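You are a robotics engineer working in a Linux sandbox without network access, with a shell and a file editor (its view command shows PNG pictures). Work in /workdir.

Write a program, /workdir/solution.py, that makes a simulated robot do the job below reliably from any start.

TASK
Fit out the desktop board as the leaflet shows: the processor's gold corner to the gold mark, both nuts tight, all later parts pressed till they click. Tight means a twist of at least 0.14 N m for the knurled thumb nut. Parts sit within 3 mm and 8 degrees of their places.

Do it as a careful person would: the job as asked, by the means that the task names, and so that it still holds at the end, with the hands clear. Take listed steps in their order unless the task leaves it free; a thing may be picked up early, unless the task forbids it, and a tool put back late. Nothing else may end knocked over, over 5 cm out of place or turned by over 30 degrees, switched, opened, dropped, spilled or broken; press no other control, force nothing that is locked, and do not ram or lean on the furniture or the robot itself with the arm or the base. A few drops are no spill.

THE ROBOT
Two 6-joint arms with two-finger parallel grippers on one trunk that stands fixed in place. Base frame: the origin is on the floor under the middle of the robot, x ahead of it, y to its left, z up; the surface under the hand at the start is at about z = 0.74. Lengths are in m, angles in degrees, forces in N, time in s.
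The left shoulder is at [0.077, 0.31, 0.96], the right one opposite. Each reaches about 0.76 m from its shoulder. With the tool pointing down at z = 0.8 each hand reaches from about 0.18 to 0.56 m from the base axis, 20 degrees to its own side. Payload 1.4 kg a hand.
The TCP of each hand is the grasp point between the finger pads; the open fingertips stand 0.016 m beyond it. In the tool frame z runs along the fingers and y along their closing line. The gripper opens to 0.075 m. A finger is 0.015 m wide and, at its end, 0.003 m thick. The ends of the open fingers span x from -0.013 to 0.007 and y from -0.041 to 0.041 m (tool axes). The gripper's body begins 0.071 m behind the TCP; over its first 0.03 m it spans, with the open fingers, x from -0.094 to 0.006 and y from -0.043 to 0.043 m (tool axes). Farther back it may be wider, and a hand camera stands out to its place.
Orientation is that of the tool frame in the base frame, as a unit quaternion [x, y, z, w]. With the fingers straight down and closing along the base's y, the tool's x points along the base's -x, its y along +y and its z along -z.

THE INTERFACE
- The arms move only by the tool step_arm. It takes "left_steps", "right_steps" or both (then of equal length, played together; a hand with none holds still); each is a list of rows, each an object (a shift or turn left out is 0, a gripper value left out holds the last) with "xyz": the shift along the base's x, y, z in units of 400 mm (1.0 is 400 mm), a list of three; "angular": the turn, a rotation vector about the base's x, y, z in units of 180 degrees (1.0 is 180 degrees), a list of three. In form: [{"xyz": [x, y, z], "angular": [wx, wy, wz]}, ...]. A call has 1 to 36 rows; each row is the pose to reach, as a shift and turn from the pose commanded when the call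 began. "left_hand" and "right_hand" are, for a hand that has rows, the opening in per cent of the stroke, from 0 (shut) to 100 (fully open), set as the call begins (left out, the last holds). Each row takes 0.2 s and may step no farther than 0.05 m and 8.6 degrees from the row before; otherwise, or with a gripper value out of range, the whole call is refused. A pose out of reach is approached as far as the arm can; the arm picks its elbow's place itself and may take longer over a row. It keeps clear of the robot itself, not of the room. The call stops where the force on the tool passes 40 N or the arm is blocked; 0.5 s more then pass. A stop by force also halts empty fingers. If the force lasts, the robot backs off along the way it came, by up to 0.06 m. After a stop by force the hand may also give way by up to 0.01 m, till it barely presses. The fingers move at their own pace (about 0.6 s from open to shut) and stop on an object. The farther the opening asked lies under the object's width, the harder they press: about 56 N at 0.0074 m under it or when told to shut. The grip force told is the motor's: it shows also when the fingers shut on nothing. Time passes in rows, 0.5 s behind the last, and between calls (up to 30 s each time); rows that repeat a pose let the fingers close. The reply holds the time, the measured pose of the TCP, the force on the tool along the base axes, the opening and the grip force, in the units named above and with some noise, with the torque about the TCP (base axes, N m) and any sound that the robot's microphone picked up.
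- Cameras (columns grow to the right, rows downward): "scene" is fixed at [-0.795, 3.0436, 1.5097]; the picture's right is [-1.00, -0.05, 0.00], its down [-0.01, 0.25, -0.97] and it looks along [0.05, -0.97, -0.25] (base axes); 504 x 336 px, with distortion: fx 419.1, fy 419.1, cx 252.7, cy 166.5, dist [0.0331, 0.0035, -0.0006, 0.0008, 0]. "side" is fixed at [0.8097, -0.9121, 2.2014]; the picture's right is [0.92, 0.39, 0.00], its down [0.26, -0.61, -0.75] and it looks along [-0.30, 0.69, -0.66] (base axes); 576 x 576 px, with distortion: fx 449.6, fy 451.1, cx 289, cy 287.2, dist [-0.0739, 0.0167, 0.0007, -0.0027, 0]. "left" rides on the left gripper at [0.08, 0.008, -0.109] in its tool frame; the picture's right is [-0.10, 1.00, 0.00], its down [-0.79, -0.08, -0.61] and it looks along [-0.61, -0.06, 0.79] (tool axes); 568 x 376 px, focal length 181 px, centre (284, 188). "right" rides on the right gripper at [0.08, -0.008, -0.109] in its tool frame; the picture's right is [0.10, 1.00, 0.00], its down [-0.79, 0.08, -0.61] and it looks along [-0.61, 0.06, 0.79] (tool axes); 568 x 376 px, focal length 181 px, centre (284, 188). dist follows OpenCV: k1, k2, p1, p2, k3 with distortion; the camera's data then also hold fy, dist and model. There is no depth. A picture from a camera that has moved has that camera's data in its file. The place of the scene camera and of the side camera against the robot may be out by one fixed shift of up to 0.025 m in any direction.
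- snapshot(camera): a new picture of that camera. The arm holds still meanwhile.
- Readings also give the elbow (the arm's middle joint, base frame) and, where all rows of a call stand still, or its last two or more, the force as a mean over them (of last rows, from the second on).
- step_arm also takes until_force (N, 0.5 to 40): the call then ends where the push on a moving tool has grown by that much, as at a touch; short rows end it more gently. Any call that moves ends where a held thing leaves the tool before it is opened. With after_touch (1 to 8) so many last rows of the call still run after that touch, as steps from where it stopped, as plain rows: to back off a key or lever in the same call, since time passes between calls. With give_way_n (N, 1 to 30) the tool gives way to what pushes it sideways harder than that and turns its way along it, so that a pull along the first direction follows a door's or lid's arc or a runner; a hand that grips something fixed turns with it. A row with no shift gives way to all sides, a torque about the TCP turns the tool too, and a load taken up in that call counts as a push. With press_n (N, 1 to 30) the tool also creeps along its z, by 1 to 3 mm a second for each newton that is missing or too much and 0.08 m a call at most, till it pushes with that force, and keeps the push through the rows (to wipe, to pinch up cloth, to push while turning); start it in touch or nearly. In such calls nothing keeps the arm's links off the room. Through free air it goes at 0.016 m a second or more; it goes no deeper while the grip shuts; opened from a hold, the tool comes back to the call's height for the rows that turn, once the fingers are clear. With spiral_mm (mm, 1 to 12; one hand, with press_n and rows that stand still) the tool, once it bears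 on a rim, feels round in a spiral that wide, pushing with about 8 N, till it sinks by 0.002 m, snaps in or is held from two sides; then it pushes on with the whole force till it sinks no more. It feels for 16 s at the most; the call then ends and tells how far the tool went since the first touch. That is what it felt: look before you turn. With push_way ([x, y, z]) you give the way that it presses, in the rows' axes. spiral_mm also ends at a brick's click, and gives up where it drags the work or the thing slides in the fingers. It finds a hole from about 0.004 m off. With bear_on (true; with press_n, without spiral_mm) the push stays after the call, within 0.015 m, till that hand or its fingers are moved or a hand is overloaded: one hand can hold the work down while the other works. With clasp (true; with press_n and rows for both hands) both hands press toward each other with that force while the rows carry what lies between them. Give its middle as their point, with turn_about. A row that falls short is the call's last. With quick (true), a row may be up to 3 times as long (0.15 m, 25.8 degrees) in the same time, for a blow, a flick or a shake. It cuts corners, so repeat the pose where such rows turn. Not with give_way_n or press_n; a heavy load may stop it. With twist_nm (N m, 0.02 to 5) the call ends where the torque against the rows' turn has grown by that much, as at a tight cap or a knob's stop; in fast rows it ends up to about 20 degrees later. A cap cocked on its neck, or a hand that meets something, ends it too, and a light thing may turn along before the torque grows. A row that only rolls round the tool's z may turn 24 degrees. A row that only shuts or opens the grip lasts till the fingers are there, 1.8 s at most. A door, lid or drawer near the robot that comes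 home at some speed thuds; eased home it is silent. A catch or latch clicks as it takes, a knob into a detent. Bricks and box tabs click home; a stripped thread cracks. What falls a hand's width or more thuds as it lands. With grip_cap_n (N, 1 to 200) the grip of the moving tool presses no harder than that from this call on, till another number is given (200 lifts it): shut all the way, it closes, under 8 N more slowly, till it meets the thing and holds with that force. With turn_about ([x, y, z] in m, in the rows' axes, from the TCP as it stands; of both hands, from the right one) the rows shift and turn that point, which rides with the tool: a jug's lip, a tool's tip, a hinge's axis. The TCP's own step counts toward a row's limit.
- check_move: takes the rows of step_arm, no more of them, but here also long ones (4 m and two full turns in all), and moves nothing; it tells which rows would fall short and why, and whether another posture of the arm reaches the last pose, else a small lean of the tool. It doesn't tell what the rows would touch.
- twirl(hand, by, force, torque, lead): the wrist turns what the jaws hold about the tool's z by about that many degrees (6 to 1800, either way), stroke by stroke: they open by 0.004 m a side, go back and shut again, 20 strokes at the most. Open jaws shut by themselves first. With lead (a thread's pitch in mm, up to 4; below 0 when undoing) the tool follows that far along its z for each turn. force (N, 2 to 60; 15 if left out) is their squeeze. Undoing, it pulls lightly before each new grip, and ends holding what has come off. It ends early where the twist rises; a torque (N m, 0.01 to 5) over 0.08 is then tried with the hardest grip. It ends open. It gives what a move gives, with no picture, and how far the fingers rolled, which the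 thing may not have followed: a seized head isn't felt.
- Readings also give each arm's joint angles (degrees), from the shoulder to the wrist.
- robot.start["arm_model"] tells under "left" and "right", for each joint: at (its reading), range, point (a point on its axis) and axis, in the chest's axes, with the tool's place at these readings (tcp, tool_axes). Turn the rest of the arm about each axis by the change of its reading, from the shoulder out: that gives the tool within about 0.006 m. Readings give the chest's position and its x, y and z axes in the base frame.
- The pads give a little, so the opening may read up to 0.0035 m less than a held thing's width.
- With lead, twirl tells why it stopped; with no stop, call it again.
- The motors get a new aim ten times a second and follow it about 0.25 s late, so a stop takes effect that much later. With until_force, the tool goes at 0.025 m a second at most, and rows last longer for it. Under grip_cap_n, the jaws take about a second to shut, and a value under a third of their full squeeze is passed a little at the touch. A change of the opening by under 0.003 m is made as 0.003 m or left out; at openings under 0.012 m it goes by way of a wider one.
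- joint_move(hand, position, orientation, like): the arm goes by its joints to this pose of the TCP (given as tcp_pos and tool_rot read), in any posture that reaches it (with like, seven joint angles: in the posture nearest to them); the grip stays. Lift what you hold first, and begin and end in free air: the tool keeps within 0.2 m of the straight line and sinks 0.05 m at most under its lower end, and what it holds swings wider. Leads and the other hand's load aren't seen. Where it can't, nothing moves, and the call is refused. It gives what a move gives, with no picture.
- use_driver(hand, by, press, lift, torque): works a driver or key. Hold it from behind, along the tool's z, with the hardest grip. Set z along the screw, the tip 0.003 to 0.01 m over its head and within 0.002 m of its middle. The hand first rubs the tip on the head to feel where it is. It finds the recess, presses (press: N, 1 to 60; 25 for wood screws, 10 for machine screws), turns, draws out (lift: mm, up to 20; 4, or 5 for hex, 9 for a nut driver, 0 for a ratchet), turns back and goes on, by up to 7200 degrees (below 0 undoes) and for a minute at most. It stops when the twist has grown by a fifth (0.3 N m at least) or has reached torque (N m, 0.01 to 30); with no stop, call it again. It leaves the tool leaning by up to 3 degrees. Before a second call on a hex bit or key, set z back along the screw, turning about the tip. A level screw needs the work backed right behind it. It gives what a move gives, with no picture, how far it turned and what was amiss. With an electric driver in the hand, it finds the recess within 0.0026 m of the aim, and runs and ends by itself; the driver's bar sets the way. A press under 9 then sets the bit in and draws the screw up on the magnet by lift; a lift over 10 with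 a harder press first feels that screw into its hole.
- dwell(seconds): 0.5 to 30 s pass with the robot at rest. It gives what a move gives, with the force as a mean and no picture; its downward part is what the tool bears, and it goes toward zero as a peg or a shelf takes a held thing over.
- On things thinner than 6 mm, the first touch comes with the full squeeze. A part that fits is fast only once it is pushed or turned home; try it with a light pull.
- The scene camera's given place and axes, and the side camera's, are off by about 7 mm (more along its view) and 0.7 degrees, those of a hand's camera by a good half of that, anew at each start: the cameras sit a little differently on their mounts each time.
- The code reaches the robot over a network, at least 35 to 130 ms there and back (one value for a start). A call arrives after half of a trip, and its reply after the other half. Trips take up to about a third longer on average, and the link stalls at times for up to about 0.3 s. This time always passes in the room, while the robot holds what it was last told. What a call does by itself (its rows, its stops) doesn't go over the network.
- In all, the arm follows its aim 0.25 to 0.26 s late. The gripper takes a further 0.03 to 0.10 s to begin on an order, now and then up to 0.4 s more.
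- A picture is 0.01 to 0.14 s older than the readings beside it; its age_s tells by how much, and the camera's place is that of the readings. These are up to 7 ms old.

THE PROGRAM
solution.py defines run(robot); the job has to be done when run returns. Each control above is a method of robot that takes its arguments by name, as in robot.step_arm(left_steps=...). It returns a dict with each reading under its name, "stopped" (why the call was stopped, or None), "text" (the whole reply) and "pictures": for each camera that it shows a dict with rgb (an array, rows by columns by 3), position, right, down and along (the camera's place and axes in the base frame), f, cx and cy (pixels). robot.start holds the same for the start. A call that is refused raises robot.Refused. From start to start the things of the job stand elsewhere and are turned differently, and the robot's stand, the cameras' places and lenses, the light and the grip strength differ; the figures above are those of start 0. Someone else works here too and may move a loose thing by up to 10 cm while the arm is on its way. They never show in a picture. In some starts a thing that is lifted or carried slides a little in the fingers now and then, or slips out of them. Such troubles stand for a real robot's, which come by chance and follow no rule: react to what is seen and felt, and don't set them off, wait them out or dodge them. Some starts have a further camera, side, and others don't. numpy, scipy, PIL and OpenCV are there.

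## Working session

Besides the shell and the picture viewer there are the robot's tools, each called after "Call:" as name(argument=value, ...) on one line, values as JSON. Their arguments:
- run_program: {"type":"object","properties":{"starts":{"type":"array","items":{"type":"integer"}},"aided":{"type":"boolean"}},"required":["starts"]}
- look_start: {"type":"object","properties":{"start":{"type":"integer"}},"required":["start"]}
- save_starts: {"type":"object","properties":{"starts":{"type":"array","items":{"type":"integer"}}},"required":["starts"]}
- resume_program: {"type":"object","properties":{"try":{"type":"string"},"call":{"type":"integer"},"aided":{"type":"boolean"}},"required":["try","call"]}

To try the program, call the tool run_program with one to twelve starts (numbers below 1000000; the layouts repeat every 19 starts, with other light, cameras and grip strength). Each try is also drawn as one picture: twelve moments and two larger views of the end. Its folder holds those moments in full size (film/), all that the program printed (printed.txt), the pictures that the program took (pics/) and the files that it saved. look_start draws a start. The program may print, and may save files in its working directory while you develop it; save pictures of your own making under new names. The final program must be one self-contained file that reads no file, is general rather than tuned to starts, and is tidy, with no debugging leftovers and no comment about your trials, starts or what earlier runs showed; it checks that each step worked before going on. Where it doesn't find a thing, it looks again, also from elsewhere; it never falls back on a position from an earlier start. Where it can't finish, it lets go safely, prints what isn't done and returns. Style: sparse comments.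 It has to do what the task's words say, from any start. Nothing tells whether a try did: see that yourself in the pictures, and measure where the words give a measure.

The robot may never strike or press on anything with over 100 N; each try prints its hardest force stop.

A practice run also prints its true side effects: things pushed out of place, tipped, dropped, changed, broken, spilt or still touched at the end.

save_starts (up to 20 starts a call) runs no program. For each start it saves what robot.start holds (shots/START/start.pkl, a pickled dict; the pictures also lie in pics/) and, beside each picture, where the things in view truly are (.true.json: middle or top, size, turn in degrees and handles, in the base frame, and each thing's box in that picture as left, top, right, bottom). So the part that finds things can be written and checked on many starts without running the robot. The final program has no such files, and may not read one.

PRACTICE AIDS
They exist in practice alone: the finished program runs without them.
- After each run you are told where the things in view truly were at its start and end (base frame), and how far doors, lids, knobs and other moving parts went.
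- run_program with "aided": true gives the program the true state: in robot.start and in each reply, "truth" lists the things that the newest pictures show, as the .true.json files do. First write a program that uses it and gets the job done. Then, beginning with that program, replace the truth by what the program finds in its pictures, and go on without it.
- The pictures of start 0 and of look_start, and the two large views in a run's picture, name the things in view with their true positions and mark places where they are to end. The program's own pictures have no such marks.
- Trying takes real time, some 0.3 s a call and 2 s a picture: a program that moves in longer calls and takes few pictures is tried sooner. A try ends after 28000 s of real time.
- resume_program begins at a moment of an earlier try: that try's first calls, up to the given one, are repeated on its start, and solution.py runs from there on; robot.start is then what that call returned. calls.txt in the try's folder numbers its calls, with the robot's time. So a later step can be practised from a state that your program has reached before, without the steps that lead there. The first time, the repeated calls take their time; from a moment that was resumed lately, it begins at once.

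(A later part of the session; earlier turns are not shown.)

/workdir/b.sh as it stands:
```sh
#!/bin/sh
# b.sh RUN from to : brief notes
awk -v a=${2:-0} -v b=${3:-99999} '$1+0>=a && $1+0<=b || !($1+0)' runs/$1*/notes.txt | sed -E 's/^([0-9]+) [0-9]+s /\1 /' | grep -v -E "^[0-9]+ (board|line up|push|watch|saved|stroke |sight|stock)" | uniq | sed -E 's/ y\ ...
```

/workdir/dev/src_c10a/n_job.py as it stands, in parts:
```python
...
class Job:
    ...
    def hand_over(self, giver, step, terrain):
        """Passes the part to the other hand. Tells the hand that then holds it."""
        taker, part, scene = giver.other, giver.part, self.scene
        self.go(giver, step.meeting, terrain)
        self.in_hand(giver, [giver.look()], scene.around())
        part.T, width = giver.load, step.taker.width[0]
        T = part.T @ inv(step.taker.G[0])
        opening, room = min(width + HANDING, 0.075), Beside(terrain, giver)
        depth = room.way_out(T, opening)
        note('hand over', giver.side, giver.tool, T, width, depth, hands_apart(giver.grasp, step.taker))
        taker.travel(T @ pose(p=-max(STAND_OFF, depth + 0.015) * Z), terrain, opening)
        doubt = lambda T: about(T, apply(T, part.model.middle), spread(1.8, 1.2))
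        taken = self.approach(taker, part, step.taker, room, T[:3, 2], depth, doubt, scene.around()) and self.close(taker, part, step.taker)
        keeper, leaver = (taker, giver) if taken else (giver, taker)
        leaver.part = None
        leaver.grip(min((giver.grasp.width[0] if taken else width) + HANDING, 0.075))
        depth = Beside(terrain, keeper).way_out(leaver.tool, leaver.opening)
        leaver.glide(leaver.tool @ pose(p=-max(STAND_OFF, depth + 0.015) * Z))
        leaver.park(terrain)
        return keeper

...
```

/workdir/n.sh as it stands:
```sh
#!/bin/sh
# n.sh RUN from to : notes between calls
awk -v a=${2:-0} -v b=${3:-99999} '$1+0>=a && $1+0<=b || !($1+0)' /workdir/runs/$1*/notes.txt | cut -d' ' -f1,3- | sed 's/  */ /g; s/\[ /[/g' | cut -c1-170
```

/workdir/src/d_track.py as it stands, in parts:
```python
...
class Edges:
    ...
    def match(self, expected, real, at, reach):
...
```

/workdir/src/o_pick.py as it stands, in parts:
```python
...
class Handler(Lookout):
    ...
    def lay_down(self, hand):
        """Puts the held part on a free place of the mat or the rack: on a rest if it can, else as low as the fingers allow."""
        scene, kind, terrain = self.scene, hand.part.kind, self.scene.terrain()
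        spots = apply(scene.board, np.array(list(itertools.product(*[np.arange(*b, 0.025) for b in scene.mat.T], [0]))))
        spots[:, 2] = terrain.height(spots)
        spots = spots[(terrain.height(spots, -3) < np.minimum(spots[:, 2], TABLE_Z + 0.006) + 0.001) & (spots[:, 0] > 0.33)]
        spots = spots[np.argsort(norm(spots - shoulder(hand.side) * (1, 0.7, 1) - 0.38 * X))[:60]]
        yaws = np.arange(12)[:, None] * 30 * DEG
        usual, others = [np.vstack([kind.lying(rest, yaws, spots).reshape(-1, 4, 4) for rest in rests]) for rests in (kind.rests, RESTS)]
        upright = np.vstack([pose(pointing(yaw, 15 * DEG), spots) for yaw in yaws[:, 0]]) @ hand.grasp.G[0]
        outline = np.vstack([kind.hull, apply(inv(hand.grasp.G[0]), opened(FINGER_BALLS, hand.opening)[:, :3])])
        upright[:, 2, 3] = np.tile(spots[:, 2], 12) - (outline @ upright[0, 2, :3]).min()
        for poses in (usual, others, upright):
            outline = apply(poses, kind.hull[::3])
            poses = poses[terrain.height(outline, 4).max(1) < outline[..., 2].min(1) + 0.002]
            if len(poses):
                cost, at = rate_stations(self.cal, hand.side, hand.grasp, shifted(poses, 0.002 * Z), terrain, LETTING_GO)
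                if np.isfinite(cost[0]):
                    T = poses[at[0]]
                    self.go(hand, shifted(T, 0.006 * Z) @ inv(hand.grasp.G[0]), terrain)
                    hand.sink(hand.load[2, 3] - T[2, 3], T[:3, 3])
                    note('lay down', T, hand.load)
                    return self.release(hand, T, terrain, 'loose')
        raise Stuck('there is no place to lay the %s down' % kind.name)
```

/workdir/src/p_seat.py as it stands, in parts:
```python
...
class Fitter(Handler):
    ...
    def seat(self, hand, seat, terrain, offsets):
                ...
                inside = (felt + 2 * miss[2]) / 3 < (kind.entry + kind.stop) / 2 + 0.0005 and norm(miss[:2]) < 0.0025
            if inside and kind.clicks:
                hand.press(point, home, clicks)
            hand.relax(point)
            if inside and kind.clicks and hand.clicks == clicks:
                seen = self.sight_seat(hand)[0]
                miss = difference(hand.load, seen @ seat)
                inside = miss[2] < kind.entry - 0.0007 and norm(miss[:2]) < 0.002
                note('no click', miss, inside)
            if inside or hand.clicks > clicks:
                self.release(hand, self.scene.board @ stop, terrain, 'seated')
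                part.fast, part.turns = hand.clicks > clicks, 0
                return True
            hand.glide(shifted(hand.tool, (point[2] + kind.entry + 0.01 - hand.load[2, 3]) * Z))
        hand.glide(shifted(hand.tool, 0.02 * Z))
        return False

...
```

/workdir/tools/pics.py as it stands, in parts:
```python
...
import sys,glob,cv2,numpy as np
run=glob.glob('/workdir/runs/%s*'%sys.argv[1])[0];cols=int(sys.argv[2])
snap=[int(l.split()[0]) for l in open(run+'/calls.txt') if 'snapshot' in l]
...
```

```bash
cd /workdir && cat > tools/sum.py <<'E'
# sum.py RUNPREFIX [part-prefix]: one line per part
import sys,glob,re
tab={}
for run in sorted(glob.glob('/workdir/runs/%s*'%sys.argv[1])):
    s=run.split('start')[1];cur=None
    for l in open(run+'/notes.txt'):
        m=re.match(r'(\d+) \d+s (.*)',l)
        if not m: continue
        n,t=int(m[1]),m[2]
        if t.startswith('====='): cur=[s,n,'',n];tab.setdefault(t[6:-2],[]).append(cur);continue
        if cur is None: continue
        cur[3]=n
        for k,c in(('pick ','P'),('shut ','s'),('hand over','H'),('peck','k'),('lay down','L'),('SLIP','<SLIP>'),('STUCK','!'),('FAILED',' FAIL'),('pressed','p'),('refind','r'),('stock','S'),('plan inf','i'),('DROPPED','<DROP>'),('pad ','d'),('no click','n')):
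            if t.startswith(k): cur[2]+=c
        if t.startswith('!!') and('blocked' in t or 'passed its limit' in t) and 'torque' not in t: cur[2]+='#'
        if 'thud' in t: cur[2]+='T'
for k,v in tab.items():
    if len(sys.argv)>2 and not k.startswith(sys.argv[2]): continue
    print(k+':',' | '.join('%s@%d+%d %s'%(s,a,b-a,re.sub(r'(.)\1{2,}',lambda m:m[1]+str(len(m[0])),e)) for s,a,e,b in v))
E
python3 tools/sum.py 037
```

```text
processor: 38@35+30 Psk | 39@35+32 Psk | 40@58+236 Psk16 FAILL | 43@58+28 Psk | 44@37+32 Psk | 47@58+31 Psk | 48@65+39 Psk | 49@35+75 Psk3
socket frame: 38@65+31 Psk | 39@67+37 Psk | 40@294+41 Psk | 43@86+32 Psk | 44@69+32 Psk | 47@89+28 Psk | 48@104+39 Psk | 49@110+31 Psk
cooler: 38@96+45 Psk | 39@104+32 Psk | 40@335+79 Ps#<SLIP>rPsPsPsk | 43@118+49 Pskk | 44@101+38 Psk | 47@117+29 Psk | 48@143+39 rPsk | 49@141+44 Psk
thumb nut: 38@141+31 iP#i!i!iPi! FAIL | 39@136+132 Psk | 39@268+235 r8S4rr!Psk | 39@503+13  | 40@414+397 Psk20 FAILL | 43@167+153 Psk | 43@320+187 Psk7 | 43@507+13  | 44@139+109 Psk | 44@248+174 PsHHs!LrPrPsk | 44@422+13  | 47@146+129 Psk | 47@275+334 r12!r7S3r3S3!r9S3rr! FAIL | 48@182+114 Psk | 48@296+138 r3SSr3Srr!rrSri!i! FAIL | 49@185+210 r7i!r6Psk | 49@395+193 r11Psk | 49@588+13 
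fan: 38@172+45 Psk | 39@516+29 iP##!iPsi!i! FAIL | 40@811+9 i!i!i! FAIL | 43@520+210 Psk12 | 44@435+37 Psk | 47@609+10 i!i!i! FAIL | 48@434+31 Psk | 49@601+9 i!i!i! FAIL
square heat sink: 38@217+134 PP#!P5!r4Sr3P5! FAIL | 39@545+131 Psk#nkk##np | 40@820+45 Psk | 43@730+230 Pskk##n#6p#7pP5!r FAIL | 44@472+230 P5!rrS4Pr7S4 FAIL | 47@619+94 Pskk#np | 48@465+87 PPsk##np | 49@610+43 Psk#
long heat sink: 38@351+236 PsHsk8!LPsHskk FAILL | 38@587+179 PsHsk10 | 39@676+193 PsHsk10 | 39@869+55 PsHsk | 40@865+236 PsHHsk13 FAILL | 40@1101+237 P##PsHsk9 FAILL | 43@960+48 PPsHsk | 43@1008+54 PsHsk | 44@702+237 PsHsk5HsHs!LPsk3 FAILL | 44@939+230 rP4rP!rP3r10SSr!r4SS FAIL | 47@713+230 PsHsk#!<SLIP>r8S3PrriPiPr7 FAIL | 47@943+230 iPiPr8S3PPiPsL!r5Srr FAIL | 48@552+237 PPsHsk9 FAILL | 48@789+237 Psk4nknk3 FAILL | 49@653+80 PsHskk | 49@733+236 Psk10 FAILL
clock cell: 38@766+34 Ps | 39@924+236 PPsHHsHH!LPiPsLiPsLiPsLiPs!rPsHs! FAILL | 40@1338+140 PsPsPs<SLIP>r4iPiPiPiPiP!rriPiPiPiPiP! FAIL | 43@1062+31 Ps | 44@1169+31 Psk | 47@1173+119 P5!r3Pr9i!i! FAIL | 48@1026+230 PPsPsPPs!r3PPriPr6iPr5P!r7Prr FAIL | 49@969+155 PsPsiPsLr6i!i!r12! FAIL
stick drive: 38@800+236 PsHs#3k##k#7kHH!LPsHsHsHsHs#5k#3 FAILL | 39@1160+126 iPsLiPsiPsLiPsiPs!rrSi!i! FAIL | 40@1478+64 Psk#np | 43@1093+55 Psknp | 44@1200+236 Psk12 FAILL | 47@1292+41 Psk | 48@1256+236 Psk12 FAILL | 49@1124+108 iPsLiPsiPsLiPsLiPs!ri!ri! FAIL
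drive heat sink: 38@1036+60 Psknp | 39@1286+237 Psk12 FAILL | 40@1542+32 Psk | 43@1148+155 Psk6 | 44@1436+236 Psk12 FAILL | 47@1333+74 Psknknp | 48@1492+237 Psk12 FAILL | 49@1232+225 iPsLiPiPsLiPsLiPsL!r12!r12! FAIL
memory stick: 38@1096+45 Pskk# | 38@1141+152 Pskn#p#pPPskk | 39@1523+34 Psk | 39@1557+31 Psk# | 40@1574+89 driPiPiPPiP!ri!i! FAIL | 40@1663+205 driPiPiPiPiP!riPiPiPiPiP!r12! FAIL | 43@1303+24 Ps | 43@1327+31 Psk | 44@1672+61 PsPskk | 44@1733+27 Psk | 47@1407+42 Psk | 47@1449+33 Psk | 48@1729+182 Psk3nkkn##p##pPsk | 48@1911+47 PsPsk | 49@1457+130 drP5sHsk | 49@1587+211 drrPiPiPPrP!rP5!rrPPrPPsP! FAIL
security module: 38@1293+110 PsHsHsk4 | 39@1588+230 PsHH!LP5!rPPiPiPr3S FAIL | 40@1868+236 PsHHsk11 FAILL | 43@1358+236 PsHsk7#3nk##nk FAILL | 44@1760+71 PsHsk# | 47@1482+51 PsHsk | 48@1958+96 PsHHskk## | 49@1798+230 iPsiPsLP3sHsHsHsTT<SLIP>rrP4r8 FAIL
buzzer: 38@1403+136 PsHsHsHs!LP3iPiPsL!rri! FAIL | 39@1818+133 PsHHsHs##k#3n#4p#p | 40@2104+230 PsHsHsHsk8HsT<SLIP>r FAIL | 43@1594+192 PsHsHsHs!LPsHsHsH!LPsHsHsHs!L FAIL | 44@1831+230 P#!r4S3PsHsHHsk#n FAIL | 47@1533+25 ri!i!i! FAIL | 48@2054+136 PsH3s!LPsHsHsk | 49@2028+103 r3i!r3PsHsHsk#
start button: 38@1539+113 PsHsHsk4# | 39@1951+73 iPiPsLPsHsk | 40@2334+230 r10P3#!P5!rPPr7S FAIL | 43@1786+84 PsHsk3 | 44@2061+236 PPsH!LPsHsk6n FAILL | 47@1558+63 Ps!LPsHsk# | 48@2190+68 PsHsHsk## | 49@2131+230 iPiPiPiPiP!r12!r3S3rr FAIL
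wireless module: 38@1652+173 PPsPsPsPs!rP3sPP!r12! FAIL | 39@2024+236 PsH3sk9 FAILL | 40@2564+236 PsHsk11 FAILL | 43@1870+63 PsHs | 44@2297+51 PsHs | 47@1621+43 PsHs | 48@2258+49 PsHs | 49@2361+236 PiPsLPsHHsH!LPPsPsPsHsHsk FAILL
network card: 38@1825+236 PsHsk11 FAILL | 39@2260+48 PsHs | 40@2800+60 PPsHsk | 43@1933+56 PsHsk# | 44@2348+133 PPsH3!LPsHsHsk | 47@1664+3  | 48@2307+235 P#iPiPiPsiP!r3SrSSiPsPsHsk FAIL#<DROP> | 49@2597+230 r12!r6P3rPr5P!r8Pr FAIL
video card: 38@2061+3  | 39@2308+3  | 40@2860+142 drPsHsHsHskkn#p | 43@1989+3  | 44@2481+21 dri!i!i! FAIL | 48@2542+3  | 49@2827+164 dr3PsHsk3#3n#5p
```

```bash
cd /workdir && for r in runs/037_*; do echo $r $(du -sm $r | cut -f1) $(ls $r | grep pkl | tr '\n' ' ' | sed 's/after_//g; s/.pkl//g'); done; du -sm runs; du -sm /workdir; ./n.sh 037_start40 0 130 | grep -v "^[0-9]* \(push\|saved\)" | cut -c1-150 | head -120
```

```text
runs/037_start38 130 cooler fan processor socket_frame thumb_nut log runs
runs/037_start39 79 cooler processor socket_frame log runs
runs/037_start40 54 processor socket_frame runs
runs/037_start43 79 cooler processor socket_frame log runs
runs/037_start44 79 cooler processor socket_frame runs
runs/037_start47 79 cooler processor socket_frame log runs
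runs/037_start48 79 cooler processor socket_frame log runs
runs/037_start49 79 cooler processor socket_frame runs
3304	runs
3837	/workdir
3 sight right 0.90 390
5 sight right 0.91 396
7 sight right 0.82 358
9 sight right 0.87 380
11 sight right 0.76 330
13 sight right 0.00 0
15 sight right 0.85 369
17 sight right 0.90 393
20 sight left 0.82 358
22 sight left 0.86 376
24 sight left 0.81 351
26 sight left 0.81 354
28 sight left 0.89 388
30 sight left 0.00 0
32 sight left 0.96 64
34 sight left 0.83 363
35 stock cooler(640,-193)0.81 thumb (603,-347)0.46 thumb (668,80)0.32 fan(779,-392)0.52 square(610,145)0.86 long h(279,266)0.84 long h(638,-408)0.75 s
37 board 0.00 0 [0. 0. 0. 0. 0. 0.]
40 board 0.00 0 [0. 0. 0. 0. 0. 0.]
43 board 0.00 0 [0. 0. 0. 0. 0. 0.]
46 board 0.81 351 [2.8 0.1 0.3 -0.1 -0. 0. ]
49 board 0.81 354 [1.5 -1.3 0.7 -0.3 -0.1 -0.2]
52 board 0.85 369 [1. 0.4 0.4 -0.1 -0.2 0.1]
55 board 0.90 391 [-0.2 -1.4 1.4 0.2 -0.3 -0.1]
58 board 0.85 370 [-0.6 -1.6 0.4 0.1 -0.1 0.1]
58 stock cooler(640,-193)0.79 thumb (667,78)0.49 thumb (604,-347)0.46 fan(778,-394)0.51 square(608,143)0.89 long h(279,266)0.83 long h(640,-408)0.78 s
58 ===== processor 0
61 board 0.83 362 [-0.1 -0.2 0.1 0. -0.2 -0. ]
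61 examine processor ((1.04 0.85 1)) at[404 -244 754] z[-0.01 0. 1. ] y[-0.05 1. -0. ]
61 plan 1.11 False
61 pick processor right at[404 -248 769] z[-0. 0.25 -0.97] y[-1. -0.05 -0.01] 40.0mm 56.0mm 11.4mm
64 board 0.75 328 [-1. 0.5 0.6 -0. -0.3 0.2]
64 again 0.99/0.95/1.0 [-0.4 0.7 0.3 -0.1 0.2 0.1]
65 arrive [0.6 0.7 0.9]mm
66 shut 38.6mm [40.]mm 57
68 in hand 0.93/0.88/1.0 [-1.7 -0.4 -0.1 -0.2 1.3 0.1]
68 next [1.11] 1.11 False
69 watch at[474 137 831] z[0.09 -0.3 -0.95] y[-0.45 0.84 -0.3 ]
71 board 0.77 336 [1.3 -1.2 0.3 -0.1 -0.2 -0.2]
71 board 0.75 328 [1.1 -1. 0.3 -0.1 -0.2 -0.2]
72 board 0.81 354 [1.5 1.8 0.8 -0. -0.3 0.1]
72 in hand 0.90/0.79/1.0 [-1.3 -0.4 -0.9 0.3 -0.7 -0.4]
72 in hand 0.90/0.79/1.0 [-1.3 -0.4 -0.9 0.3 -0.7 -0.4]
73 line up [0.7 0.5]mm 3.0mm
74 board 0.78 338 [0. 0.9 0.2 -0.1 -0.2 0.2]
75 board 0.81 351 [1.5 1.8 0.8 -0. -0.3 0.1]
75 in hand 0.89/0.84/1.0 [-1.2 -0.3 -0.5 -0.6 0. -0.1]
75 in hand 0.89/0.84/1.0 [-1.2 -0.3 -0.5 -0.6 0. -0.1]
75 line up [1.7 -1. ]mm 2.7mm
76 line up [-0.1 -0.5]mm 2.9mm
77 board 0.76 329 [0. 0.6 0.1 -0.1 -0.2 0.1]
78 board 0.78 339 [1.4 1.7 0.9 -0.1 -0.3 0.1]
78 in hand 0.87/0.82/1.0 [-1.1 -0.3 -0.5 -0.5 0. -0.2]
78 in hand 0.87/0.82/1.0 [-1.1 -0.3 -0.5 -0.5 0. -0.2]
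78 line up [-0.2 -0.4]mm 3.0mm
82 board 0.72 314 [-1.2 -0.4 -3.8 -0.1 0.3 -0.1]
83 board 0.78 339 [1.4 1.7 1. -0.1 -0.3 0.2]
83 in hand 0.96/0.87/1.0 [-0.9 -0.3 -0.3 0. -1.3 0. ]
83 in hand 0.96/0.87/1.0 [-0.9 -0.3 -0.3 0. -1.3 0. ]
83 peck [0. 0. 0.]mm 1.9mm [-0. -0.3 2.8 1.2 -0.7 -0.1] [-5.5 -4.2 10.9]
86 line up [1. 1.1]mm 2.6mm
87 line up [-0.1 0.2]mm 2.3mm
88 board 0.78 338 [-0.1 0.4 0.2 -0.2 -0.1 0.1]
89 board 0.78 337 [1.4 1.6 0.9 -0.1 -0.3 0.1]
89 in hand 0.92/0.84/1.0 [-1.3 -0.3 -0.5 -0.3 0.1 -0.3]
89 in hand 0.92/0.84/1.0 [-1.3 -0.3 -0.5 -0.3 0.1 -0.3]
89 line up [-0.2 0.7]mm 2.5mm
93 board 0.77 334 [-0.3 -1.1 -3.4 -0.1 0.3 -0.1]
94 board 0.80 347 [1.5 1.7 1. -0.1 -0.3 0.1]
94 in hand 0.93/0.92/1.0 [-1.2 -0.2 -0.4 -0.3 -0.4 -0.5]
94 in hand 0.93/0.92/1.0 [-1.2 -0.2 -0.4 -0.3 -0.4 -0.5]
94 peck [0. 0. 0.]mm 1.9mm [-0.2 0.7 2.7 -0.1 -0.1 0.4] [4.3 3.6 12.4]
97 line up [0.7 0.3]mm 2.8mm
98 board 0.75 326 [0. 0.7 0.1 -0.1 -0.2 0.1]
99 board 0.80 347 [1.4 1.7 0.7 0. -0.3 0.1]
99 in hand 0.88/0.81/1.0 [-1.1 -0.3 -0.6 -0.4 0.2 -0.3]
99 in hand 0.88/0.81/1.0 [-1.1 -0.3 -0.6 -0.4 0.2 -0.3]
99 line up [0.5 -0.3]mm 3.1mm
103 board 0.76 331 [-0.8 -0.6 -3.4 -0.1 0.3 -0.1]
104 board 0.81 354 [1.8 1.6 1. -0. -0.3 0.1]
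104 in hand 0.92/0.85/1.0 [-1.1 -0.2 -0.4 0. -0.7 0.4]
104 in hand 0.92/0.85/1.0 [-1.1 -0.2 -0.4 0. -0.7 0.4]
104 peck [0.8 0. 0. ]mm 2.4mm [1.3 -0.1 3. 0.6 -0.5 -1.2] [5.5 3.5 12.3]
107 line up [-1.3 -0.5]mm 4.7mm
108 line up [0.5 0.2]mm 3.1mm
109 board 0.76 329 [-0. 0.7 0.2 -0.1 -0.1 0.1]
110 board 0.82 357 [1.4 1.3 1. -0. -0.3 0.1]
110 in hand 0.88/0.85/1.0 [-1.2 -0.3 -0.7 -0.1 0.5 -0.4]
110 in hand 0.88/0.85/1.0 [-1.2 -0.3 -0.7 -0.1 0.5 -0.4]
110 line up [0.5 0.1]mm 3.3mm
114 board 0.77 334 [-0.4 -0.9 -3.3 -0.1 0.2 -0.2]
115 board 0.81 354 [1.7 1.4 1. -0. -0.3 0.1]
115 in hand 0.98/0.91/1.0 [-1. -0.3 -0.5 -0.3 -0.6 -0.2]
115 in hand 0.98/0.91/1.0 [-1. -0.3 -0.5 -0.3 -0.6 -0.2]
115 peck [-0.8 0.7 0. ]mm 2.3mm [-0.1 0.6 3. 0.6 0. 0.2] [5.1 2.8 13.2]
118 line up [1.3 0. ]mm 2.6mm
119 line up [-0.3 0.3]mm 3.6mm
120 board 0.77 335 [0.1 0.7 0.2 -0.1 -0.2 0.1]
121 board 0.79 346 [1.4 1.3 1. -0.1 -0.3 0.1]
121 in hand 0.87/0.82/1.0 [-1.2 -0.3 -0.5 -0.3 -0. -0.2]
121 in hand 0.87/0.82/1.0 [-1.2 -0.3 -0.5 -0.3 -0. -0.2]
121 line up [-0.4 0.5]mm 3.6mm
125 board 0.77 336 [-0.4 -1.4 -3.6 -0.1 0.3 -0.2]
126 board 0.79 345 [1.6 1.3 0.8 -0.1 -0.4 0.1]
126 in hand 0.94/0.91/1.0 [-1.1 -0.4 -0.4 -0. -0.5 0.1]
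126 in hand 0.94/0.91/1.0 [-1.1 -0.4 -0.4 -0. -0.5 0.1]
126 peck [0.1 -1.2 0. ]mm 1.9mm [-0.2 -0.6 2.8 0.2 -0.3 -0.4] [0.6 0.7 11.5]
129 line up [-0.7 -0.5]mm 4.1mm
130 board 0.75 327 [0.2 0.5 0.3 -0.2 -0.2 0.1]
```

```bash
cd /workdir && cat > tools/pk.py <<'E'
# pk.py RUN from to : pecks in short
import sys,glob,re
run=glob.glob('/workdir/runs/%s*'%sys.argv[1])[0];a,b=int(sys.argv[2]),int(sys.argv[3]);most=int(sys.argv[4]) if len(sys.argv)>4 else 5;k=0;ih=''
c=lambda t:re.sub(r' +',' ',t).replace('[ ','[').replace(' ]',']').replace('. ',' ').replace('.]',']').replace('mm','')
for l in open(run+'/notes.txt'):
    m=re.match(r'(\d+) \d+s (.*)',l)
    if not m or not a<=int(m[1])<=b: continue
    t=c(m[2])
    if t.startswith('in hand'): ih=t[8:]
    if t.startswith(('pick','hand over')): print(m[1],t[:170]);k=0
    if t.startswith('peck'):
        k+=1
        if k<=most: print(' ',m[1],re.sub(r'^peck \[[^]]*\] ','',t).rsplit(' [',1)[0],'ih',ih)
E
for x in "38 351 587" "38 587 766" "39 676 869" "48 789 1026" "49 733 969"; do set -- $x; echo "== $1"; python3 tools/pk.py 037_start$1 $2 $3 4; done; sed -n '/^def board_model\|^def motherboard\|^BOARD/,/^def processor/p' src/c_models.py | head -80
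```

```text
== 38
354 pick long heat sink right at[692 -183 757] z[0.67 -0.22 -0.71] y[0.29 0.96 -0.02] 56.0 72.0 14.3
363 hand over right at[425 89 864] z[0.15 0.95 -0.28] y[-0.98 0.1 -0.19] at[425 110 864] z[0.08 -0.9 -0.43] y[0.21 0.44 -0.87] 14.0 22.0 [10.4]
  391 6.8 [2.4 -1.1 6.7 0 -0.5 0.3] ih 0.46/0.64/0.9 [-1.4 0.2 1.5 -0.6 -0.9 -1.2]
  415 3.0 [-0.2 0.5 3.7 0.1 0 0] ih 0.56/0.61/0.9 [-1.4 -0.1 1.3 -0.4 -0.7 -1]
  432 8.0 [3 -3.8 6.9 -0.9 -1.7 1.1] ih 0.51/0.64/0.9 [-1.2 0.4 1.2 -1.2 -0.1 -1.3]
  443 3.6 [-0.1 0.1 3.6 -0.1 0.1 -0.6] ih 0.56/0.61/0.9 [-1.6 -0.1 1.7 -0.2 -0.3 -0.7]
515 pick long heat sink left at[508 219 767] z[0.06 0.15 -0.99] y[1 0.01 0.07] 14.0 30.0 21.1
524 hand over left at[395 -32 869] z[0.21 -0.94 -0.27] y[0.25 0.32 -0.92] at[402 -61 870] z[-0.03 0.88 -0.48] y[0.92 0.2 0.33] 56.0 16.0 [15]
  551 7.9 [4.4 0.2 2.7 0.4 0.9 -0.7] ih 0.36/0.29/1.0 [-1.1 -0.6 3.2 0.9 0.9 0.1]
  572 5.9 [5.1 -0.8 0.8 0.4 -1 -0.8] ih 0.21/0.29/0.9 [-0.8 -0.4 2.8 0.8 -0.8 0]
== 38
589 pick long heat sink left at[376 62 757] z[-0.02 -0.04 -1] y[0.77 -0.64 0.01] 24.0 40.0 17.5
598 hand over left at[370 -82 886] z[-0.12 -0.98 -0.18] y[0.14 -0.19 0.97] at[367 -97 895] z[-0.13 0.44 -0.89] y[-0.99 0.02 0.15] 56.0 24.0 [2.9]
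  630 4.5 [1.1 0.4 5.4 0.7 -0.7 0.8] ih 0.47/0.68/1.0 [1.4 1 1.4 -5 0.4 -1.5]
  640 5.6 [1.6 0.1 6.4 -0 0.4 -0.2] ih 0.38/0.66/1.0 [2 1 0.6 -5.2 0.6 -1.2]
  656 5.3 [1.5 0.9 6.2 0.3 0.2 -0.7] ih 0.35/0.69/1.0 [1.7 1 0.6 -5.4 0.6 -1.4]
  674 4.6 [1 1.5 6.4 -0.4 -0.2 -0.3] ih 0.39/0.62/1.0 [1.6 0.9 0.5 -4.8 1.1 -1.2]
== 39
678 pick long heat sink left at[365 -1 757] z[-0.02 0.03 -1] y[0.49 0.87 0.02] 24.0 40.0 16.6
690 hand over left at[397 -30 869] z[0.22 -0.94 -0.26] y[0.24 0.31 -0.92] at[399 -49 871] z[-0.01 0.87 -0.5] y[-0.93 -0.19 -0.3] 56.0 24.0 [6.5]
  729 2.0 [-1.7 -0 2.8 -0.5 0.2 -0] ih 0.36/0.66/1.0 [-1.2 0.3 0.4 -0.5 -2 1.3]
  739 2.6 [-2.3 -0.5 2.7 -0.1 -1 0.3] ih 0.38/0.65/1.0 [-1.1 0.3 0.2 -0.7 -3.5 1.5]
  762 3.9 [2 -0.7 4 -0.5 -0.5 0.1] ih 0.37/0.69/1.0 [-1.7 0 0.7 -0.8 -2.3 0.8]
  773 2.4 [-2.1 -0.4 2.6 -0.6 0.4 0.1] ih 0.34/0.62/1.0 [-1.3 0.2 0.2 -0.3 -1.6 0.7]
== 48
792 pick long heat sink left at[341 -76 758] z[0.71 0.25 -0.66] y[-0.33 0.94 0] 56.0 72.0 14.3
  823 0.6 [0 0.1 3.1 -0.3 -0.4 0.2] ih 0.35/0.87/1.0 [2.9 -0.3 0.5 0.2 3 -0]
  856 0.8 [3.1 1.2 3.5 -1.1 -0.2 1.1] ih 0.26/0.82/1.0 [0.2 -0.2 -1.6 0.1 -2 -0.2]
  879 0.7 [3.6 -1 3.4 -2.2 -0.9 1.1] ih 0.34/0.79/1.0 [0.2 -0.1 -1.2 -0.2 -2.1 -0.4]
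  895 0.1 [-0.4 0.3 2.2 -1.4 -0.8 0.7] ih 0.41/0.81/1.0 [0.6 -0.2 -1.4 -0.2 -1.5 -0.3]
== 49
736 pick long heat sink right at[613 -434 760] z[0.13 -0.46 -0.88] y[-0.96 -0.29 0.01] 56.0 72.0 12.8
  789 5.4 [2.5 0.8 5.1 -0.1 -0.8 0.8] ih 0.34/0.33/0.9! [6.4 0.8 6 -2.6 -14.5 -1.3]
  800 3.4 [2.4 -0 3.6 0.5 -0.8 0.2] ih 0.27/0.45/0.8! [2.7 0.7 -1.4 0 -1.9 0.1]
  825 3.3 [5.6 -1.4 2 0.4 -1.1 1.6] ih 0.14/0.52/0.9 [-0.1 -1 3.1 -1.4 -0.3 -0.7]
  847 4.7 [2.4 3.2 4.8 1.3 -1.2 0.3] ih 0.31/0.51/1.0! [3 0.3 -1.4 0.9 0.6 1.3]
BOARD = Model(board_solids())


FOAMS = {'network card': ((3, -36), (38, 61), 27), 'wireless module': ((-61, -36), (17, 36), 23),
         'start button': ((-104, -74), (16, 28), 15), 'security module': ((-123, -18), (16, 28), 15),
         'clock cell': ((75, -80), (12, 24), 20), 'video card': ((144, -6.5), (24, 116), 86)}


def rack_solids():
    solids = [box(318, 212, (0, 5), PINK)] + [box(150, 20, (5, 11), PINK, (-75, y)) for y in (34, 80)]
    for at, size, length in FOAMS.values():
        solids += [box(*size, (5, 11), PINK, at), box(2.8, length, (5, 11.03), SLIT, at, False)]
    return solids


RACK, PAD = Model(rack_solids()), Model([box(150, 212, (0, 5), PINK)])
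TRUNK = [box(220, 900, (0, 1000), BLACK), box(326, 440, (0, 1050), BLACK)]
LEAFLET = Model([box((-2, 150), 426, (0, 300), WHITE)])


def processor():
```

```bash
cd /workdir && sed -n 1,154p src/c_models.py
```

```text
# ---------------------------------------------------------------- the board and its parts

WHITE, BLACK, SLIT = (185, 185, 178), (52, 52, 54), (40, 40, 40)
SILVER, STEEL, GREY = (165, 168, 170), (130, 132, 136), (92, 94, 100)
GOLD, RED, GREEN = (190, 150, 60), (175, 58, 55), (65, 130, 88)
BLUE, MAT, PINK, WOOD = (48, 76, 130), (65, 104, 131), (190, 152, 162), (190, 162, 115)
GROUNDS = np.float32([MAT, PINK, WOOD])
TABLE_Z, BOARD_Z = 0.74, 0.754
SOCKET = (-48, -15)
STUDS = ((-48, 43), (-48, -73))


def rim(at, inner, wall, height, colour, gap=0):
    x, y = np.divide(inner, 2)
    solids = [box(2 * (x + wall), (s * y, s * (y + wall)), height, colour, at) for s in (1, -1)]
    runs = [(gap / 2, y), (-y, -gap / 2)] if gap else [(-y, y)]
    return solids + [box((s * x, s * (x + wall)), run, height, colour, at) for s in (1, -1) for run in runs]


def tray(at, inner, wall, floor, height, colour, gap=0):
    return rim(at, inner, wall, (0, height), colour, gap) + [box(*inner, (0, floor), colour, at)]


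def slot(at, outer, height, colour, wall=2.3):
    return [box(*outer, (0, height), colour, at),
            box(*np.subtract(outer, 2 * wall), (0, height + 0.03), np.multiply(colour, 0.3), at, False)]


def board_solids():
    solids = [box(244, 244, (-1.6, 0), BLUE), box(255, 255, (-14, -8.7), BLACK), box(23, 299, (-14, -10.5), BLACK)]
    solids += [disc((0, y), 9, (-11, -7.2), WHITE) for y in (-139.7, 139.7)]
    solids += [disc((x, y), 6, (0, 1.5), SILVER, hard=False) for x in (-116, 116) for y in (-116, 116)]
    solids += tray(SOCKET, (40.5, 40.5), 3, 3, 5.7, WHITE, 20) + tray((62, 38), (36.6, 36.6), 1.9, 1.5, 4, BLACK, 20)
    solids += tray((14, -20), (22.6, 80.7), 1.9, 2, 9, BLACK, 34) + [box(22, (22.3, 27.5), (0, 5.5), WHITE, (14, 0))]
    solids += tray((104, 102), (12.8, 12.8), 2, 1, 4.3, WHITE)
    for y in (18, -48):
        solids += tray((-109, y), (14.6, 56.6), 1.8, 1, 3.5, BLACK, 26)
    for at, length in (((58, -14), 27.4), ((54, -70), 31.4), ((62, 98), 19.4), ((104, 66), 19.4), ((108, -50), 89.4)):
        solids += slot(at, (7.4, length), 6.2, WHITE, 1.8)
    solids += slot((18, 50), (8.1, 24.3), 8.5, BLACK, 2)
    for y, colour in ((106, WHITE), (96, BLACK), (86, WHITE), (76, BLACK)):
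        solids += slot((-42, y), (138.2, 7.5), 6, colour, 2.4)
        solids += [box(5, 7.5, (0, 10.6), colour, (-42 + x, y)) for x in (-71.6, 71.6)]
    for at in STUDS:
        solids += [disc(at, 9, (0, 13.8), STEEL), disc(at, 5, (13.8, 31.5), SILVER)]
    for x, length, height in ((-16, 24, 27.6), (-46, 22, 15.6), (-72, 18, 29.6), (-96, 18, 25.6)):
        solids.append(box(length, 22, (0, height), SILVER, (x, -111)))
    for k in range(10):
        at = (-93.5, 38 - 13 * k)
        solids += [disc(at, 6.1, (0, 6.8), SILVER, sides=8), disc(at, 4.2, (0, 6.85), (160, 70, 75), 2, False, 8)]
    return solids + [prism([(-85, 28.5), (-85, 16), (-72.5, 16)], 2, (0, 0.05), GOLD, False)]


BOARD = Model(board_solids())


FOAMS = {'network card': ((3, -36), (38, 61), 27), 'wireless module': ((-61, -36), (17, 36), 23),
         'start button': ((-104, -74), (16, 28), 15), 'security module': ((-123, -18), (16, 28), 15),
         'clock cell': ((75, -80), (12, 24), 20), 'video card': ((144, -6.5), (24, 116), 86)}


def rack_solids():
    solids = [box(318, 212, (0, 5), PINK)] + [box(150, 20, (5, 11), PINK, (-75, y)) for y in (34, 80)]
    for at, size, length in FOAMS.values():
        solids += [box(*size, (5, 11), PINK, at), box(2.8, length, (5, 11.03), SLIT, at, False)]
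    return solids


RACK, PAD = Model(rack_solids()), Model([box(150, 212, (0, 5), PINK)])
TRUNK = [box(220, 900, (0, 1000), BLACK), box(326, 440, (0, 1050), BLACK)]
LEAFLET = Model([box((-2, 150), 426, (0, 300), WHITE)])


def processor():
    return [box(40, 40, (0, 3), (55, 80, 62)), box(36.8, 36.8, (3, 7), (175, 176, 177)),
            prism([(-17, 17), (-5, 17), (-17, 5)], 2, (3, 7.03), GOLD, False)]


def socket_frame():
    return [box((s * 23.5, s * 37), 58, (0, 8), RED) for s in (1, -1)] + [
        box(47, (s * 23.5, s * 29), (0, 8), RED) for s in (1, -1)]


def cooler():
    solids = [box(58, 58, (7.6, 30), STEEL), box(12.7, 116, (4, 7), GREY), box(38, 38, (0, 7.6), BLACK)]
    for y in (-58, 58):
        solids += [disc((0, y), 16, (4, 7), GREY), disc((0, y), 5.6, (4, 7.03), (40, 60, 80), hard=False)]
    return solids + rim((0, 0), (58.4, 58.4), 1.8, (27, 33.5), (70, 72, 76), 30)


def nut():
    return [disc((0, 0), 19.6, (6.8, 24), BLACK, sides=16), disc((0, 0), 13.5, (0, 6.8), BLACK),
            disc((0, 0), 4.6, (0, 24.03), (15, 15, 15), hard=False)]


def fan():
    return [box(58, 58, (0, 14.7), BLACK), disc((0, 0), 55, (0, 14.72), (38, 38, 38), 2, False, 20),
            disc((0, 0), 18, (0, 14.8), (230, 160, 110), 2, False, 16)] + [
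        disc((x, y), 4, (0, 15), SILVER, 2, False, 8) for x in (-24.5, 24.5) for y in (-24.5, 24.5)]


def square_sink():
    places = np.linspace(-16.4, 16.4, 7)
    return [box(36, 36, (0, 4), np.multiply(GOLD, 0.5))] + [
        box(3.2, 3.2, (4, 15), np.multiply(GOLD, 0.8), (x, y)) for x in places for y in places]


def long_sink_outline():
    return [box(14, 56, (0, 9.7), GREY), box(14, 56, (9.7, 24), np.multiply(GREY, 0.7))]


def long_sink():
    return [box(14, 56, (0, 9.7), GREY)] + [box(14, 1.1, (9.7, 24), GREY, (0, y)) for y in np.linspace(-27.45, 27.45, 14)]


def cell():
    return [disc((0, 10), 20, 3.2, SILVER, axis=0, sides=20)]


def drive():
    return [box(22, 80, (0, 2), (40, 90, 55)), box(21, (35, 40), (0, 2.05), GOLD, hard=False),
            box(18.3, (-36.4, 32.2), (2, 3.5), (215, 215, 215)), box((5.4, 9.15), (-36.4, 32.2), (2, 3.53), (40, 80, 150), hard=False)]


def drive_sink():
    return [box(22, 80, (0, 11), (42, 66, 116))]


def memory():
    return [box(133, 7, (4.4, 34), RED), box((31, 62), 7.4, (29, 34.2), (200, 200, 200), hard=False),
            box((-66, 8), 2, (0, 4.4), GOLD), box((10, 66), 2, (0, 4.4), GOLD)]


def module(width, length, top, tongue, colour):
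    return [box(width, length, (5, top), colour), box(2.2, tongue, (0, 5), GOLD)]


def wireless():
    return module(9, 30, 32, 22, SILVER) + [disc((0, y), 4, (32, 35), GOLD, sides=8) for y in (-8, 8)]


def start_button():
    return module(12.5, 20, 20, 14, (210, 170, 30)) + [disc((0, 0), 11, (20, 22), BLACK)]


def security():
    return module(8, 18, 24, 14, (110, 70, 150))


def buzzer():
    return [disc((0, 0), 12, (0, 16), BLACK, sides=16), disc((0, 0), 2.5, (0, 16.1), SILVER, 2, False, 8)]
```

```bash
cd /workdir && cat src/j_scene.py; ./b.sh 037_start49 185 260 | cut -c1-170 | head -40
```

```text
# ---------------------------------------------------------------- what lies where

class Scene:
    def __init__(self, board, kinds, views):
        self.board, self.views = board, list(views)
        self.parts = [Part(kind, k) for kind in kinds for k in range(len(kind.seats))]
        self.yaws = np.arctan2(board[1, 0], board[0, 0]) + np.arange(-16, 16.1, 1) * DEG
        self.pads, self.walls = [], []
        self.find_ground()

    def things(self, but=()):
        return [(p.model, p.T) for p in self.parts if p.T is not None and p.state != 'held' and p not in but]

    def around(self, but=()):
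        return [(BOARD, self.board)] + self.pads + self.things(but)

    def terrain(self, but=()):
        return Terrain(self.around(but) + self.walls)

    def loose(self, but):
        """The room beside the parts that a touch would shift or topple."""
        return Terrain(self.things([p for p in self.parts if p is but or p.state == 'seated']), 0)

    def covered(self, view):
        return view.blocked | outline_mask(view.camera, bodies_of([(BOARD, self.board)] + view.hand + self.walls), 1)

    def backdrop(self, view):
        """The pixels that show the hand, the board or what is beyond the table."""
        if view.backdrop is None:
            sight = rays(view.camera, np.stack(np.indices((HEIGHT, WIDTH), np.float32)[::-1], -1))
            ground = view.camera[:3, 3] + sight * ((TABLE_Z - view.camera[2, 3]) / np.minimum(sight[..., 2:], -1e-6))
            ground = (ground - self.board[:3, 3]) @ self.board[:3, :2]
            within = lambda low, high: ((ground > low) & (ground < high)).all(-1)
            pads = outline_mask(view.camera, bodies_of(self.pads))
            rim = np.ones((5, 5))
            zones = (within(self.mat[0] - 0.008, self.mat[1] + 0.008) & (cv2.erode(pads, rim) == 0), cv2.dilate(pads, rim) > 0,
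                     ~within(self.mat[0] + 0.008, self.mat[1] - 0.008) & (cv2.erode(pads, rim) == 0))
            view.strange = strangeness(view, zones)
            view.backdrop = self.covered(view) | ~within(*self.table)
        return view.backdrop

    def hider(self, but=()):
        bodies, masks = bodies_of(self.things(but)), {}

        def hidden(view):
            if view not in masks:
                masks[view] = self.backdrop(view) | outline_mask(view.camera, bodies, 1)
            return masks[view]
        return hidden

    def grounds(self, views):
        """A chart of some views, with how much the mat, a pad and the bare table show at each place of it."""
        chart = Chart(views, TABLE_Z + 0.003, self.covered)
        seen = [tones(v.crop((0, 0, WIDTH, HEIGHT))) for v in views]
        mat, pink = [chart.blend([np.float32(likeness(s, colour * 0.9, 0.35, 0.2) > -4) for s in seen]) for colour in GROUNDS[:2]]
        return chart, mat, pink, [np.clip(-s[..., 2] / 0.07 - 1, -1, 1) for s in seen]

    def find_pad(self, k, views, grounds):
        """Finds the rack on the left or the pad on the right, and with it the parts that come on it."""
        (chart, mat, pink, wood), model = grounds, (RACK, PAD)[k]
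        local = (chart.points - self.board[:3, 3]) @ self.board[:3, :2]
        inside = ((local > self.mat[0] - 0.012) & (local < self.mat[1] + 0.012)).all(-1) & ((local[..., 1] < 0) == k)
        votes = np.where(inside, pink, 0) - mat - np.maximum(chart.blend(wood), 0)
        T = best_place(chart, votes, self.yaws, [(*np.c_[model.low, model.high][:2], 1)])
        covariance = spread(np.array([4, 4, 0.5]), np.array([0.05, 0.05, 1.5]))
        T = Fit(model, T, covariance, clearest(views, T[:3, 3], 0.1, self.covered, 3), lambda v: v.hand, (2, 1, 1)).T
        self.pads[k:k + 1] = [(model, T)]
        self.floor = Terrain([(BOARD, self.board)] + self.pads)
        for part in self.parts:
            if part.state == 'home' and part.home[0] == k:
                part.T = T @ pose(p=np.array(part.home[1]) * MM)

    def find_ground(self):
        """Finds the mat, the two pads on it and the leaflet behind."""
        chart, mat, _, wood = grounds = self.grounds(self.views)
        local = (chart.points - self.board[:3, 3]) @ self.board[:3, :2]
        on_mat = morph(mat > 0.6, cv2.MORPH_OPEN, 0.008) & (abs(local) < (0.3, 0.5)).all(-1)
        low, high = self.mat = np.percentile(local[on_mat], (0.3, 99.7), axis=0)
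        for k in (0, 1):
            self.find_pad(k, self.views, grounds)
        bodies = bodies_of(self.things())
        votes = chart.blend(wood, [outline_mask(v.camera, bodies, 3) for v in self.views])
        votes *= (local[..., 0] > high[0] + 0.004) & (abs(local[..., 1]) < 0.36)
        edge = [((-0.025, 0.05), (-0.24, 0.24), 1), ((0, 0.05), (-0.21, 0.21), -1)]
        self.walls.append((LEAFLET, best_place(chart, votes, self.yaws, edge)))
        self.table = low - (0.03, 0.03), high + (0.16, 0.012)
        self.on_table = ((local > self.table[0]) & (local < self.table[1])).all(-1)

    def level(self, places):
        return self.floor.height(places)

    def settle(self, kind, T):
        """Lets a part sink and tip till it rests on what lies under it."""
        for _ in range(2):
            points, middle = apply(T, kind.hull), apply(T, kind.model.middle)
            slopes = np.c_[np.ones(len(points)), (points - middle)[:, 1::-1] * (1, -1)]
            step = linprog((1, 0, 0), -slopes, points[:, 2] - self.level(points), bounds=[(None, None)] + [(-0.2, 0.2)] * 2).x
            T = pose(rotmat([*step[1:], 0]), middle + step[0] * Z) @ shifted(T, -middle)
        return T

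    def search(self, kind, views, place, reach, hidden, most=1):
        """The likeliest poses of a part within reach of a place, each with its score and the share of it that agrees."""
        views = clearest(views, place, kind.radius, hidden, 3)
        match = Match(kind.skin, views, place, 1.5 * kind.radius + reach, hidden)
        step = max(0.004, kind.radius / 5)
        offsets = np.arange(-int(reach / step), int(reach / step) + 1) * step
        at = place + np.array(list(itertools.product(offsets, offsets, [0])))
        at[:, 2] = np.minimum(self.level(at), TABLE_Z + 0.005)
        starts, odds, found = [], [], []
        for rest in kind.rests:
            turns = kind.turns if rest in ('up', 'down') else 1
            yaws = np.arange(0, 2 * np.pi / turns - 0.01, np.pi / 8) if turns else np.zeros(1)
            poses = kind.lying(rest, yaws[:, None], at)
            score = match.rate(poses.reshape(-1, 4, 4))[0].reshape(len(yaws), -1)
            best = np.argsort(-score.max(1))[:4 + 2 * most]
            starts.append(poses[best, score.argmax(1)[best]])
            odds += [1 if rest in kind.usual else 0.8] * len(best)
        poses, scores = match.climb(np.vstack(starts), step / 2, np.pi / 16)
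        for k in np.argsort(-scores * odds):
            if len(found) < most and all(kind.apart(poses[k], f[0])[1] > 25 * DEG for f in found):
                (score,), (area,) = match.rate(poses[[k]])
                (wider,), (wide_area,) = match.rate(poses[[k]], 1.35)
                score = (score - max(0, wider - score + 0.2 * (wide_area - area))) * odds[k]
                found.append((poses[k], score, score / (area + 0.05 * kind.radius ** 2)))
        return found

    def blobs(self, views, hidden):
        """The places on the table that show something unknown, each with its size, and how well each place is seen."""
        chart = Chart(views, TABLE_Z + 0.01, hidden)
        strange = chart.blend([v.strange for v in views]) * self.on_table
        return peaks(blur(strange, 1) > 0.45, chart, 0.0022, 0.009), chart

    def unexplained(self, views):
        """The places on the mat that show something unknown, or that no view shows well."""
        found, chart = self.blobs(views, self.hider())
        local = (chart.points - self.board[:3, 3]) @ self.board[:3, :2]
        free = self.terrain().height(chart.points) < TABLE_Z + 0.012
        unseen = (chart.seen < 0.08) & free & ((local > self.mat[0]) & (local < self.mat[1])).all(-1) & (abs(local) > 0.13).any(-1)
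        gaps = peaks(unseen, chart, 0.007, 0.06)
        return [place for place, size in found if size > 0.004][:5] + [place for place, _ in gaps][:4]

    def review(self, views, but):
        """Checks the loose parts that these views show well, and looks for those that have been moved."""
        moved_parts = []
        for part in self.parts:
            if views and part is not but and part.state == 'loose' and part.T is not None:
                hidden, view = self.hider([part]), views[0]
                if sharpness(view, part.middle) > 0.4 and in_sight(view, apply(part.T, part.kind.hull), hidden(view)).all():
                    if self.search(part.kind, views, part.middle, 0.006, hidden)[0][2] < 0.1:
                        moved_parts.append(part)
        for part in moved_parts:
            note('gone', part.kind.name, part.middle)
            part.lose(part.middle)
        if views and any(part.T is None for part in self.parts):
            self.find([part for part in self.parts if part.T is None], views, 0.3)

    def find(self, parts, views, least=0.15):
        """Looks for parts all over the table. What explains the most is taken first."""
        for part in parts:
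            part.T, part.trust = None, 0
        hidden, found = self.hider(), []
        for place, size in self.blobs(views, hidden)[0]:
            for kind in {p.kind: 0 for p in parts}:
                sizes = np.sort(kind.model.high - kind.model.low)
                if size > 0.12 * sizes[1]:
                    found.append((kind, *self.search(kind, views, place, 0.005 + 0.25 * kind.radius, hidden)[0], None))
        while found:
            best = max(found, key=lambda f: f[2] * max(f[3], 0))
            found = [f for f in found if f is not best]
            kind, T, score, share, judged = best
            place = apply(T, kind.model.middle)
            waiting = [p for p in parts if p.kind is kind and p.T is None and all(norm(place - d) > 0.012 for d in p.decoys)]
            if share < least or not waiting:
                continue
            if judged is hidden:
                waiting[0].T, waiting[0].trust = T, share
                hidden = self.hider()
            elif all(norm(place - p.middle) > 0.4 * (kind.radius + p.kind.radius) or p.state == 'held'
                     for p in self.parts if p.T is not None):
                found.append((kind, *self.search(kind, views, place, 0.004, hidden)[0], hidden))
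185 sits 0.80/0.80/1.0 [-0. 0.4 0. -0. -0.1 0.5]
185 ===== thumb nut 0
188 examine thumb nut ((0.44 0.49 0.55) (0.33 0.54 0.56) (0.19 0.21 0.58) (0.20 0.24 0.45)) at[780 -167 741] z[0.08 -0.04 1. ]
192 examine thumb nut ((0.39 0.25 0.53) (0.32 0.31 0.49) (0.32 0.21 0.49) (0.30 0.23 0.23)) at[761 -154 750] z[0.33 -0.94 -0. ]
192 refind at[776 -101 740] z[0. 0. 1.]
195 examine thumb nut ((0.19 0.48 0.43) (0.17 0.26 0.61) (0.15 0.46 0.46) (74.1mm 0.37 0.41)) at[776 -88 750] z[-0.03 -1. -0.01]
198 examine thumb nut ((0.14 0.56 0.72) (0.18 0.37 0.89) (0.22 0.41 0.72) (0.13 0.27 0.72)) at[769 -113 750] z[0.22 0.98 0. ]
198 refind at[781 -75 740] z[0. 0. 1.]
200 examine thumb nut ((0.13 0.28 0.44) (25.0mm 0.46 0.46) (0.15 0.34 0.45) (0.14 0.43 0.42)) at[774 -69 750] z[0.17 -0.99 -0. ]
203 examine thumb nut ((0.17 0.42 0.37) (0.25 0.37 0.49) (0.09 0.50 0.43) (85.4mm 0.29 0.40)) at[780 -73 750] z[-0.1 -0.99 -0. ]
203 refind at[794 -11 740] z[0. 0. 1.]
205 gone buzzer [0.77 -0.12 0.75]
205 examine thumb nut ((0.28 0.36 0.60) (0.17 0.49 0.51) (0.24 0.40 0.46) (0.17 0.46 0.49)) at[797 -25 740] z[0.03 -0.02 1. ]
207 examine thumb nut ((0.30 0.36 0.60) (0.20 0.42 0.50) (0.25 0.53 0.47) (0.09 0.53 0.41)) at[800 -24 740] z[0.01 -0.03 1. ]
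207 refind at[773 -132 740] z[0. 0. 1.]
209 examine thumb nut ((0.13 0.31 0.75) (0.19 0.25 0.62) (0.24 0.39 0.51) (0.10 0.30 0.57)) at[771 -127 740] z[-0.02 0.01 1. ]
212 examine thumb nut ((0.21 0.38 0.57) (0.25 0.61 0.52) (0.25 0.44 0.55) (0.10 0.46 0.67)) at[759 -149 750] z[0.56 0.83 -0. ]
212 refind at[796 1 740] z[0. 0. 1.]
215 examine thumb nut ((0.40 0.60 0.81) (0.35 0.30 0.69) (0.30 0.66 0.66) (0.28 0.35 0.66)) at[807 -8 740] z[-0.09 -0.04 1. ]
218 examine thumb nut ((0.37 0.54 0.77) (0.32 0.53 0.61) (0.28 0.49 0.66) (0.28 0.55 0.64)) at[807 -9 740] z[-0.05 -0.05 1. ]
218 refind at[765 -176 740] z[0. 0. 1.]
221 examine thumb nut ((0.22 0.20 0.69) (0.13 0.16 0.44)) at[763 -170 740] z[-0.02 0. 1. ]
225 examine thumb nut ((0.26 0.28 0.45) (0.24 0.27 0.24) (0.18 0.27 0.36) (0.28 0.29 0.16)) at[763 -150 750] z[0.12 -0.99 -0.01]
225 refind at[800 24 740] z[0. 0. 1.]
228 examine thumb nut ((0.49 0.67 0.40) (0.30 0.54 0.44) (0.24 0.56 0.42) (0.21 0.56 0.34)) at[803 5 751] z[0.33 0.94 -0.04]
228 plan inf False
228 STUCK the thumb nut lies out of reach
230 examine thumb nut ((0.30 0.59 0.56) (0.20 0.46 0.51) (0.17 0.39 0.47) (0.16 0.29 0.48)) at[797 24 740] z[-0.01 0.02 1. ]
232 examine thumb nut ((0.36 0.52 0.50) (0.22 0.48 0.57) (0.25 0.46 0.50) (0.30 0.56 0.43)) at[804 7 751] z[0.28 0.96 -0.02]
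232 refind at[781 -253 740] z[0. 0. 1.]
235 examine thumb nut () ()
239 examine thumb nut () ()
239 refind at[780 -205 740] z[0. 0. 1.]
242 examine thumb nut ((0.26 0.54 0.54) (0.12 0.63 0.56) (47.5mm 0.23 0.67) (0.15 0.34 0.45)) at[749 -205 751] z[0.99 -0.14 -0.05]
245 examine thumb nut ((0.30 0.36 0.79) (0.34 0.44 0.64) (0.23 0.51 0.71) (0.30 0.33 0.60)) at[775 -215 740] z[0.11 0.05 0.99]
245 refind at[774 -119 740] z[0. 0. 1.]
248 examine thumb nut ((0.20 0.45 0.65) (0.20 0.27 0.60) (0.28 0.32 0.49) (0.22 0.44 0.43)) at[772 -110 740] z[0.01 -0.01 1. ]
251 examine thumb nut ((0.22 0.50 0.66) (0.11 0.36 0.73) (0.16 0.25 0.66) (0.17 0.57 0.67)) at[766 -144 749] z[0.13 0.99 0.03]
251 refind at[804 59 750] z[-0. -1. 0.]
254 examine thumb nut ((0.22 0.32 0.51) (0.25 0.45 0.41) (0.17 0.46 0.41) (0.10 0.37 0.34)) at[799 29 740] z[0.01 -0.01 1. ]
```

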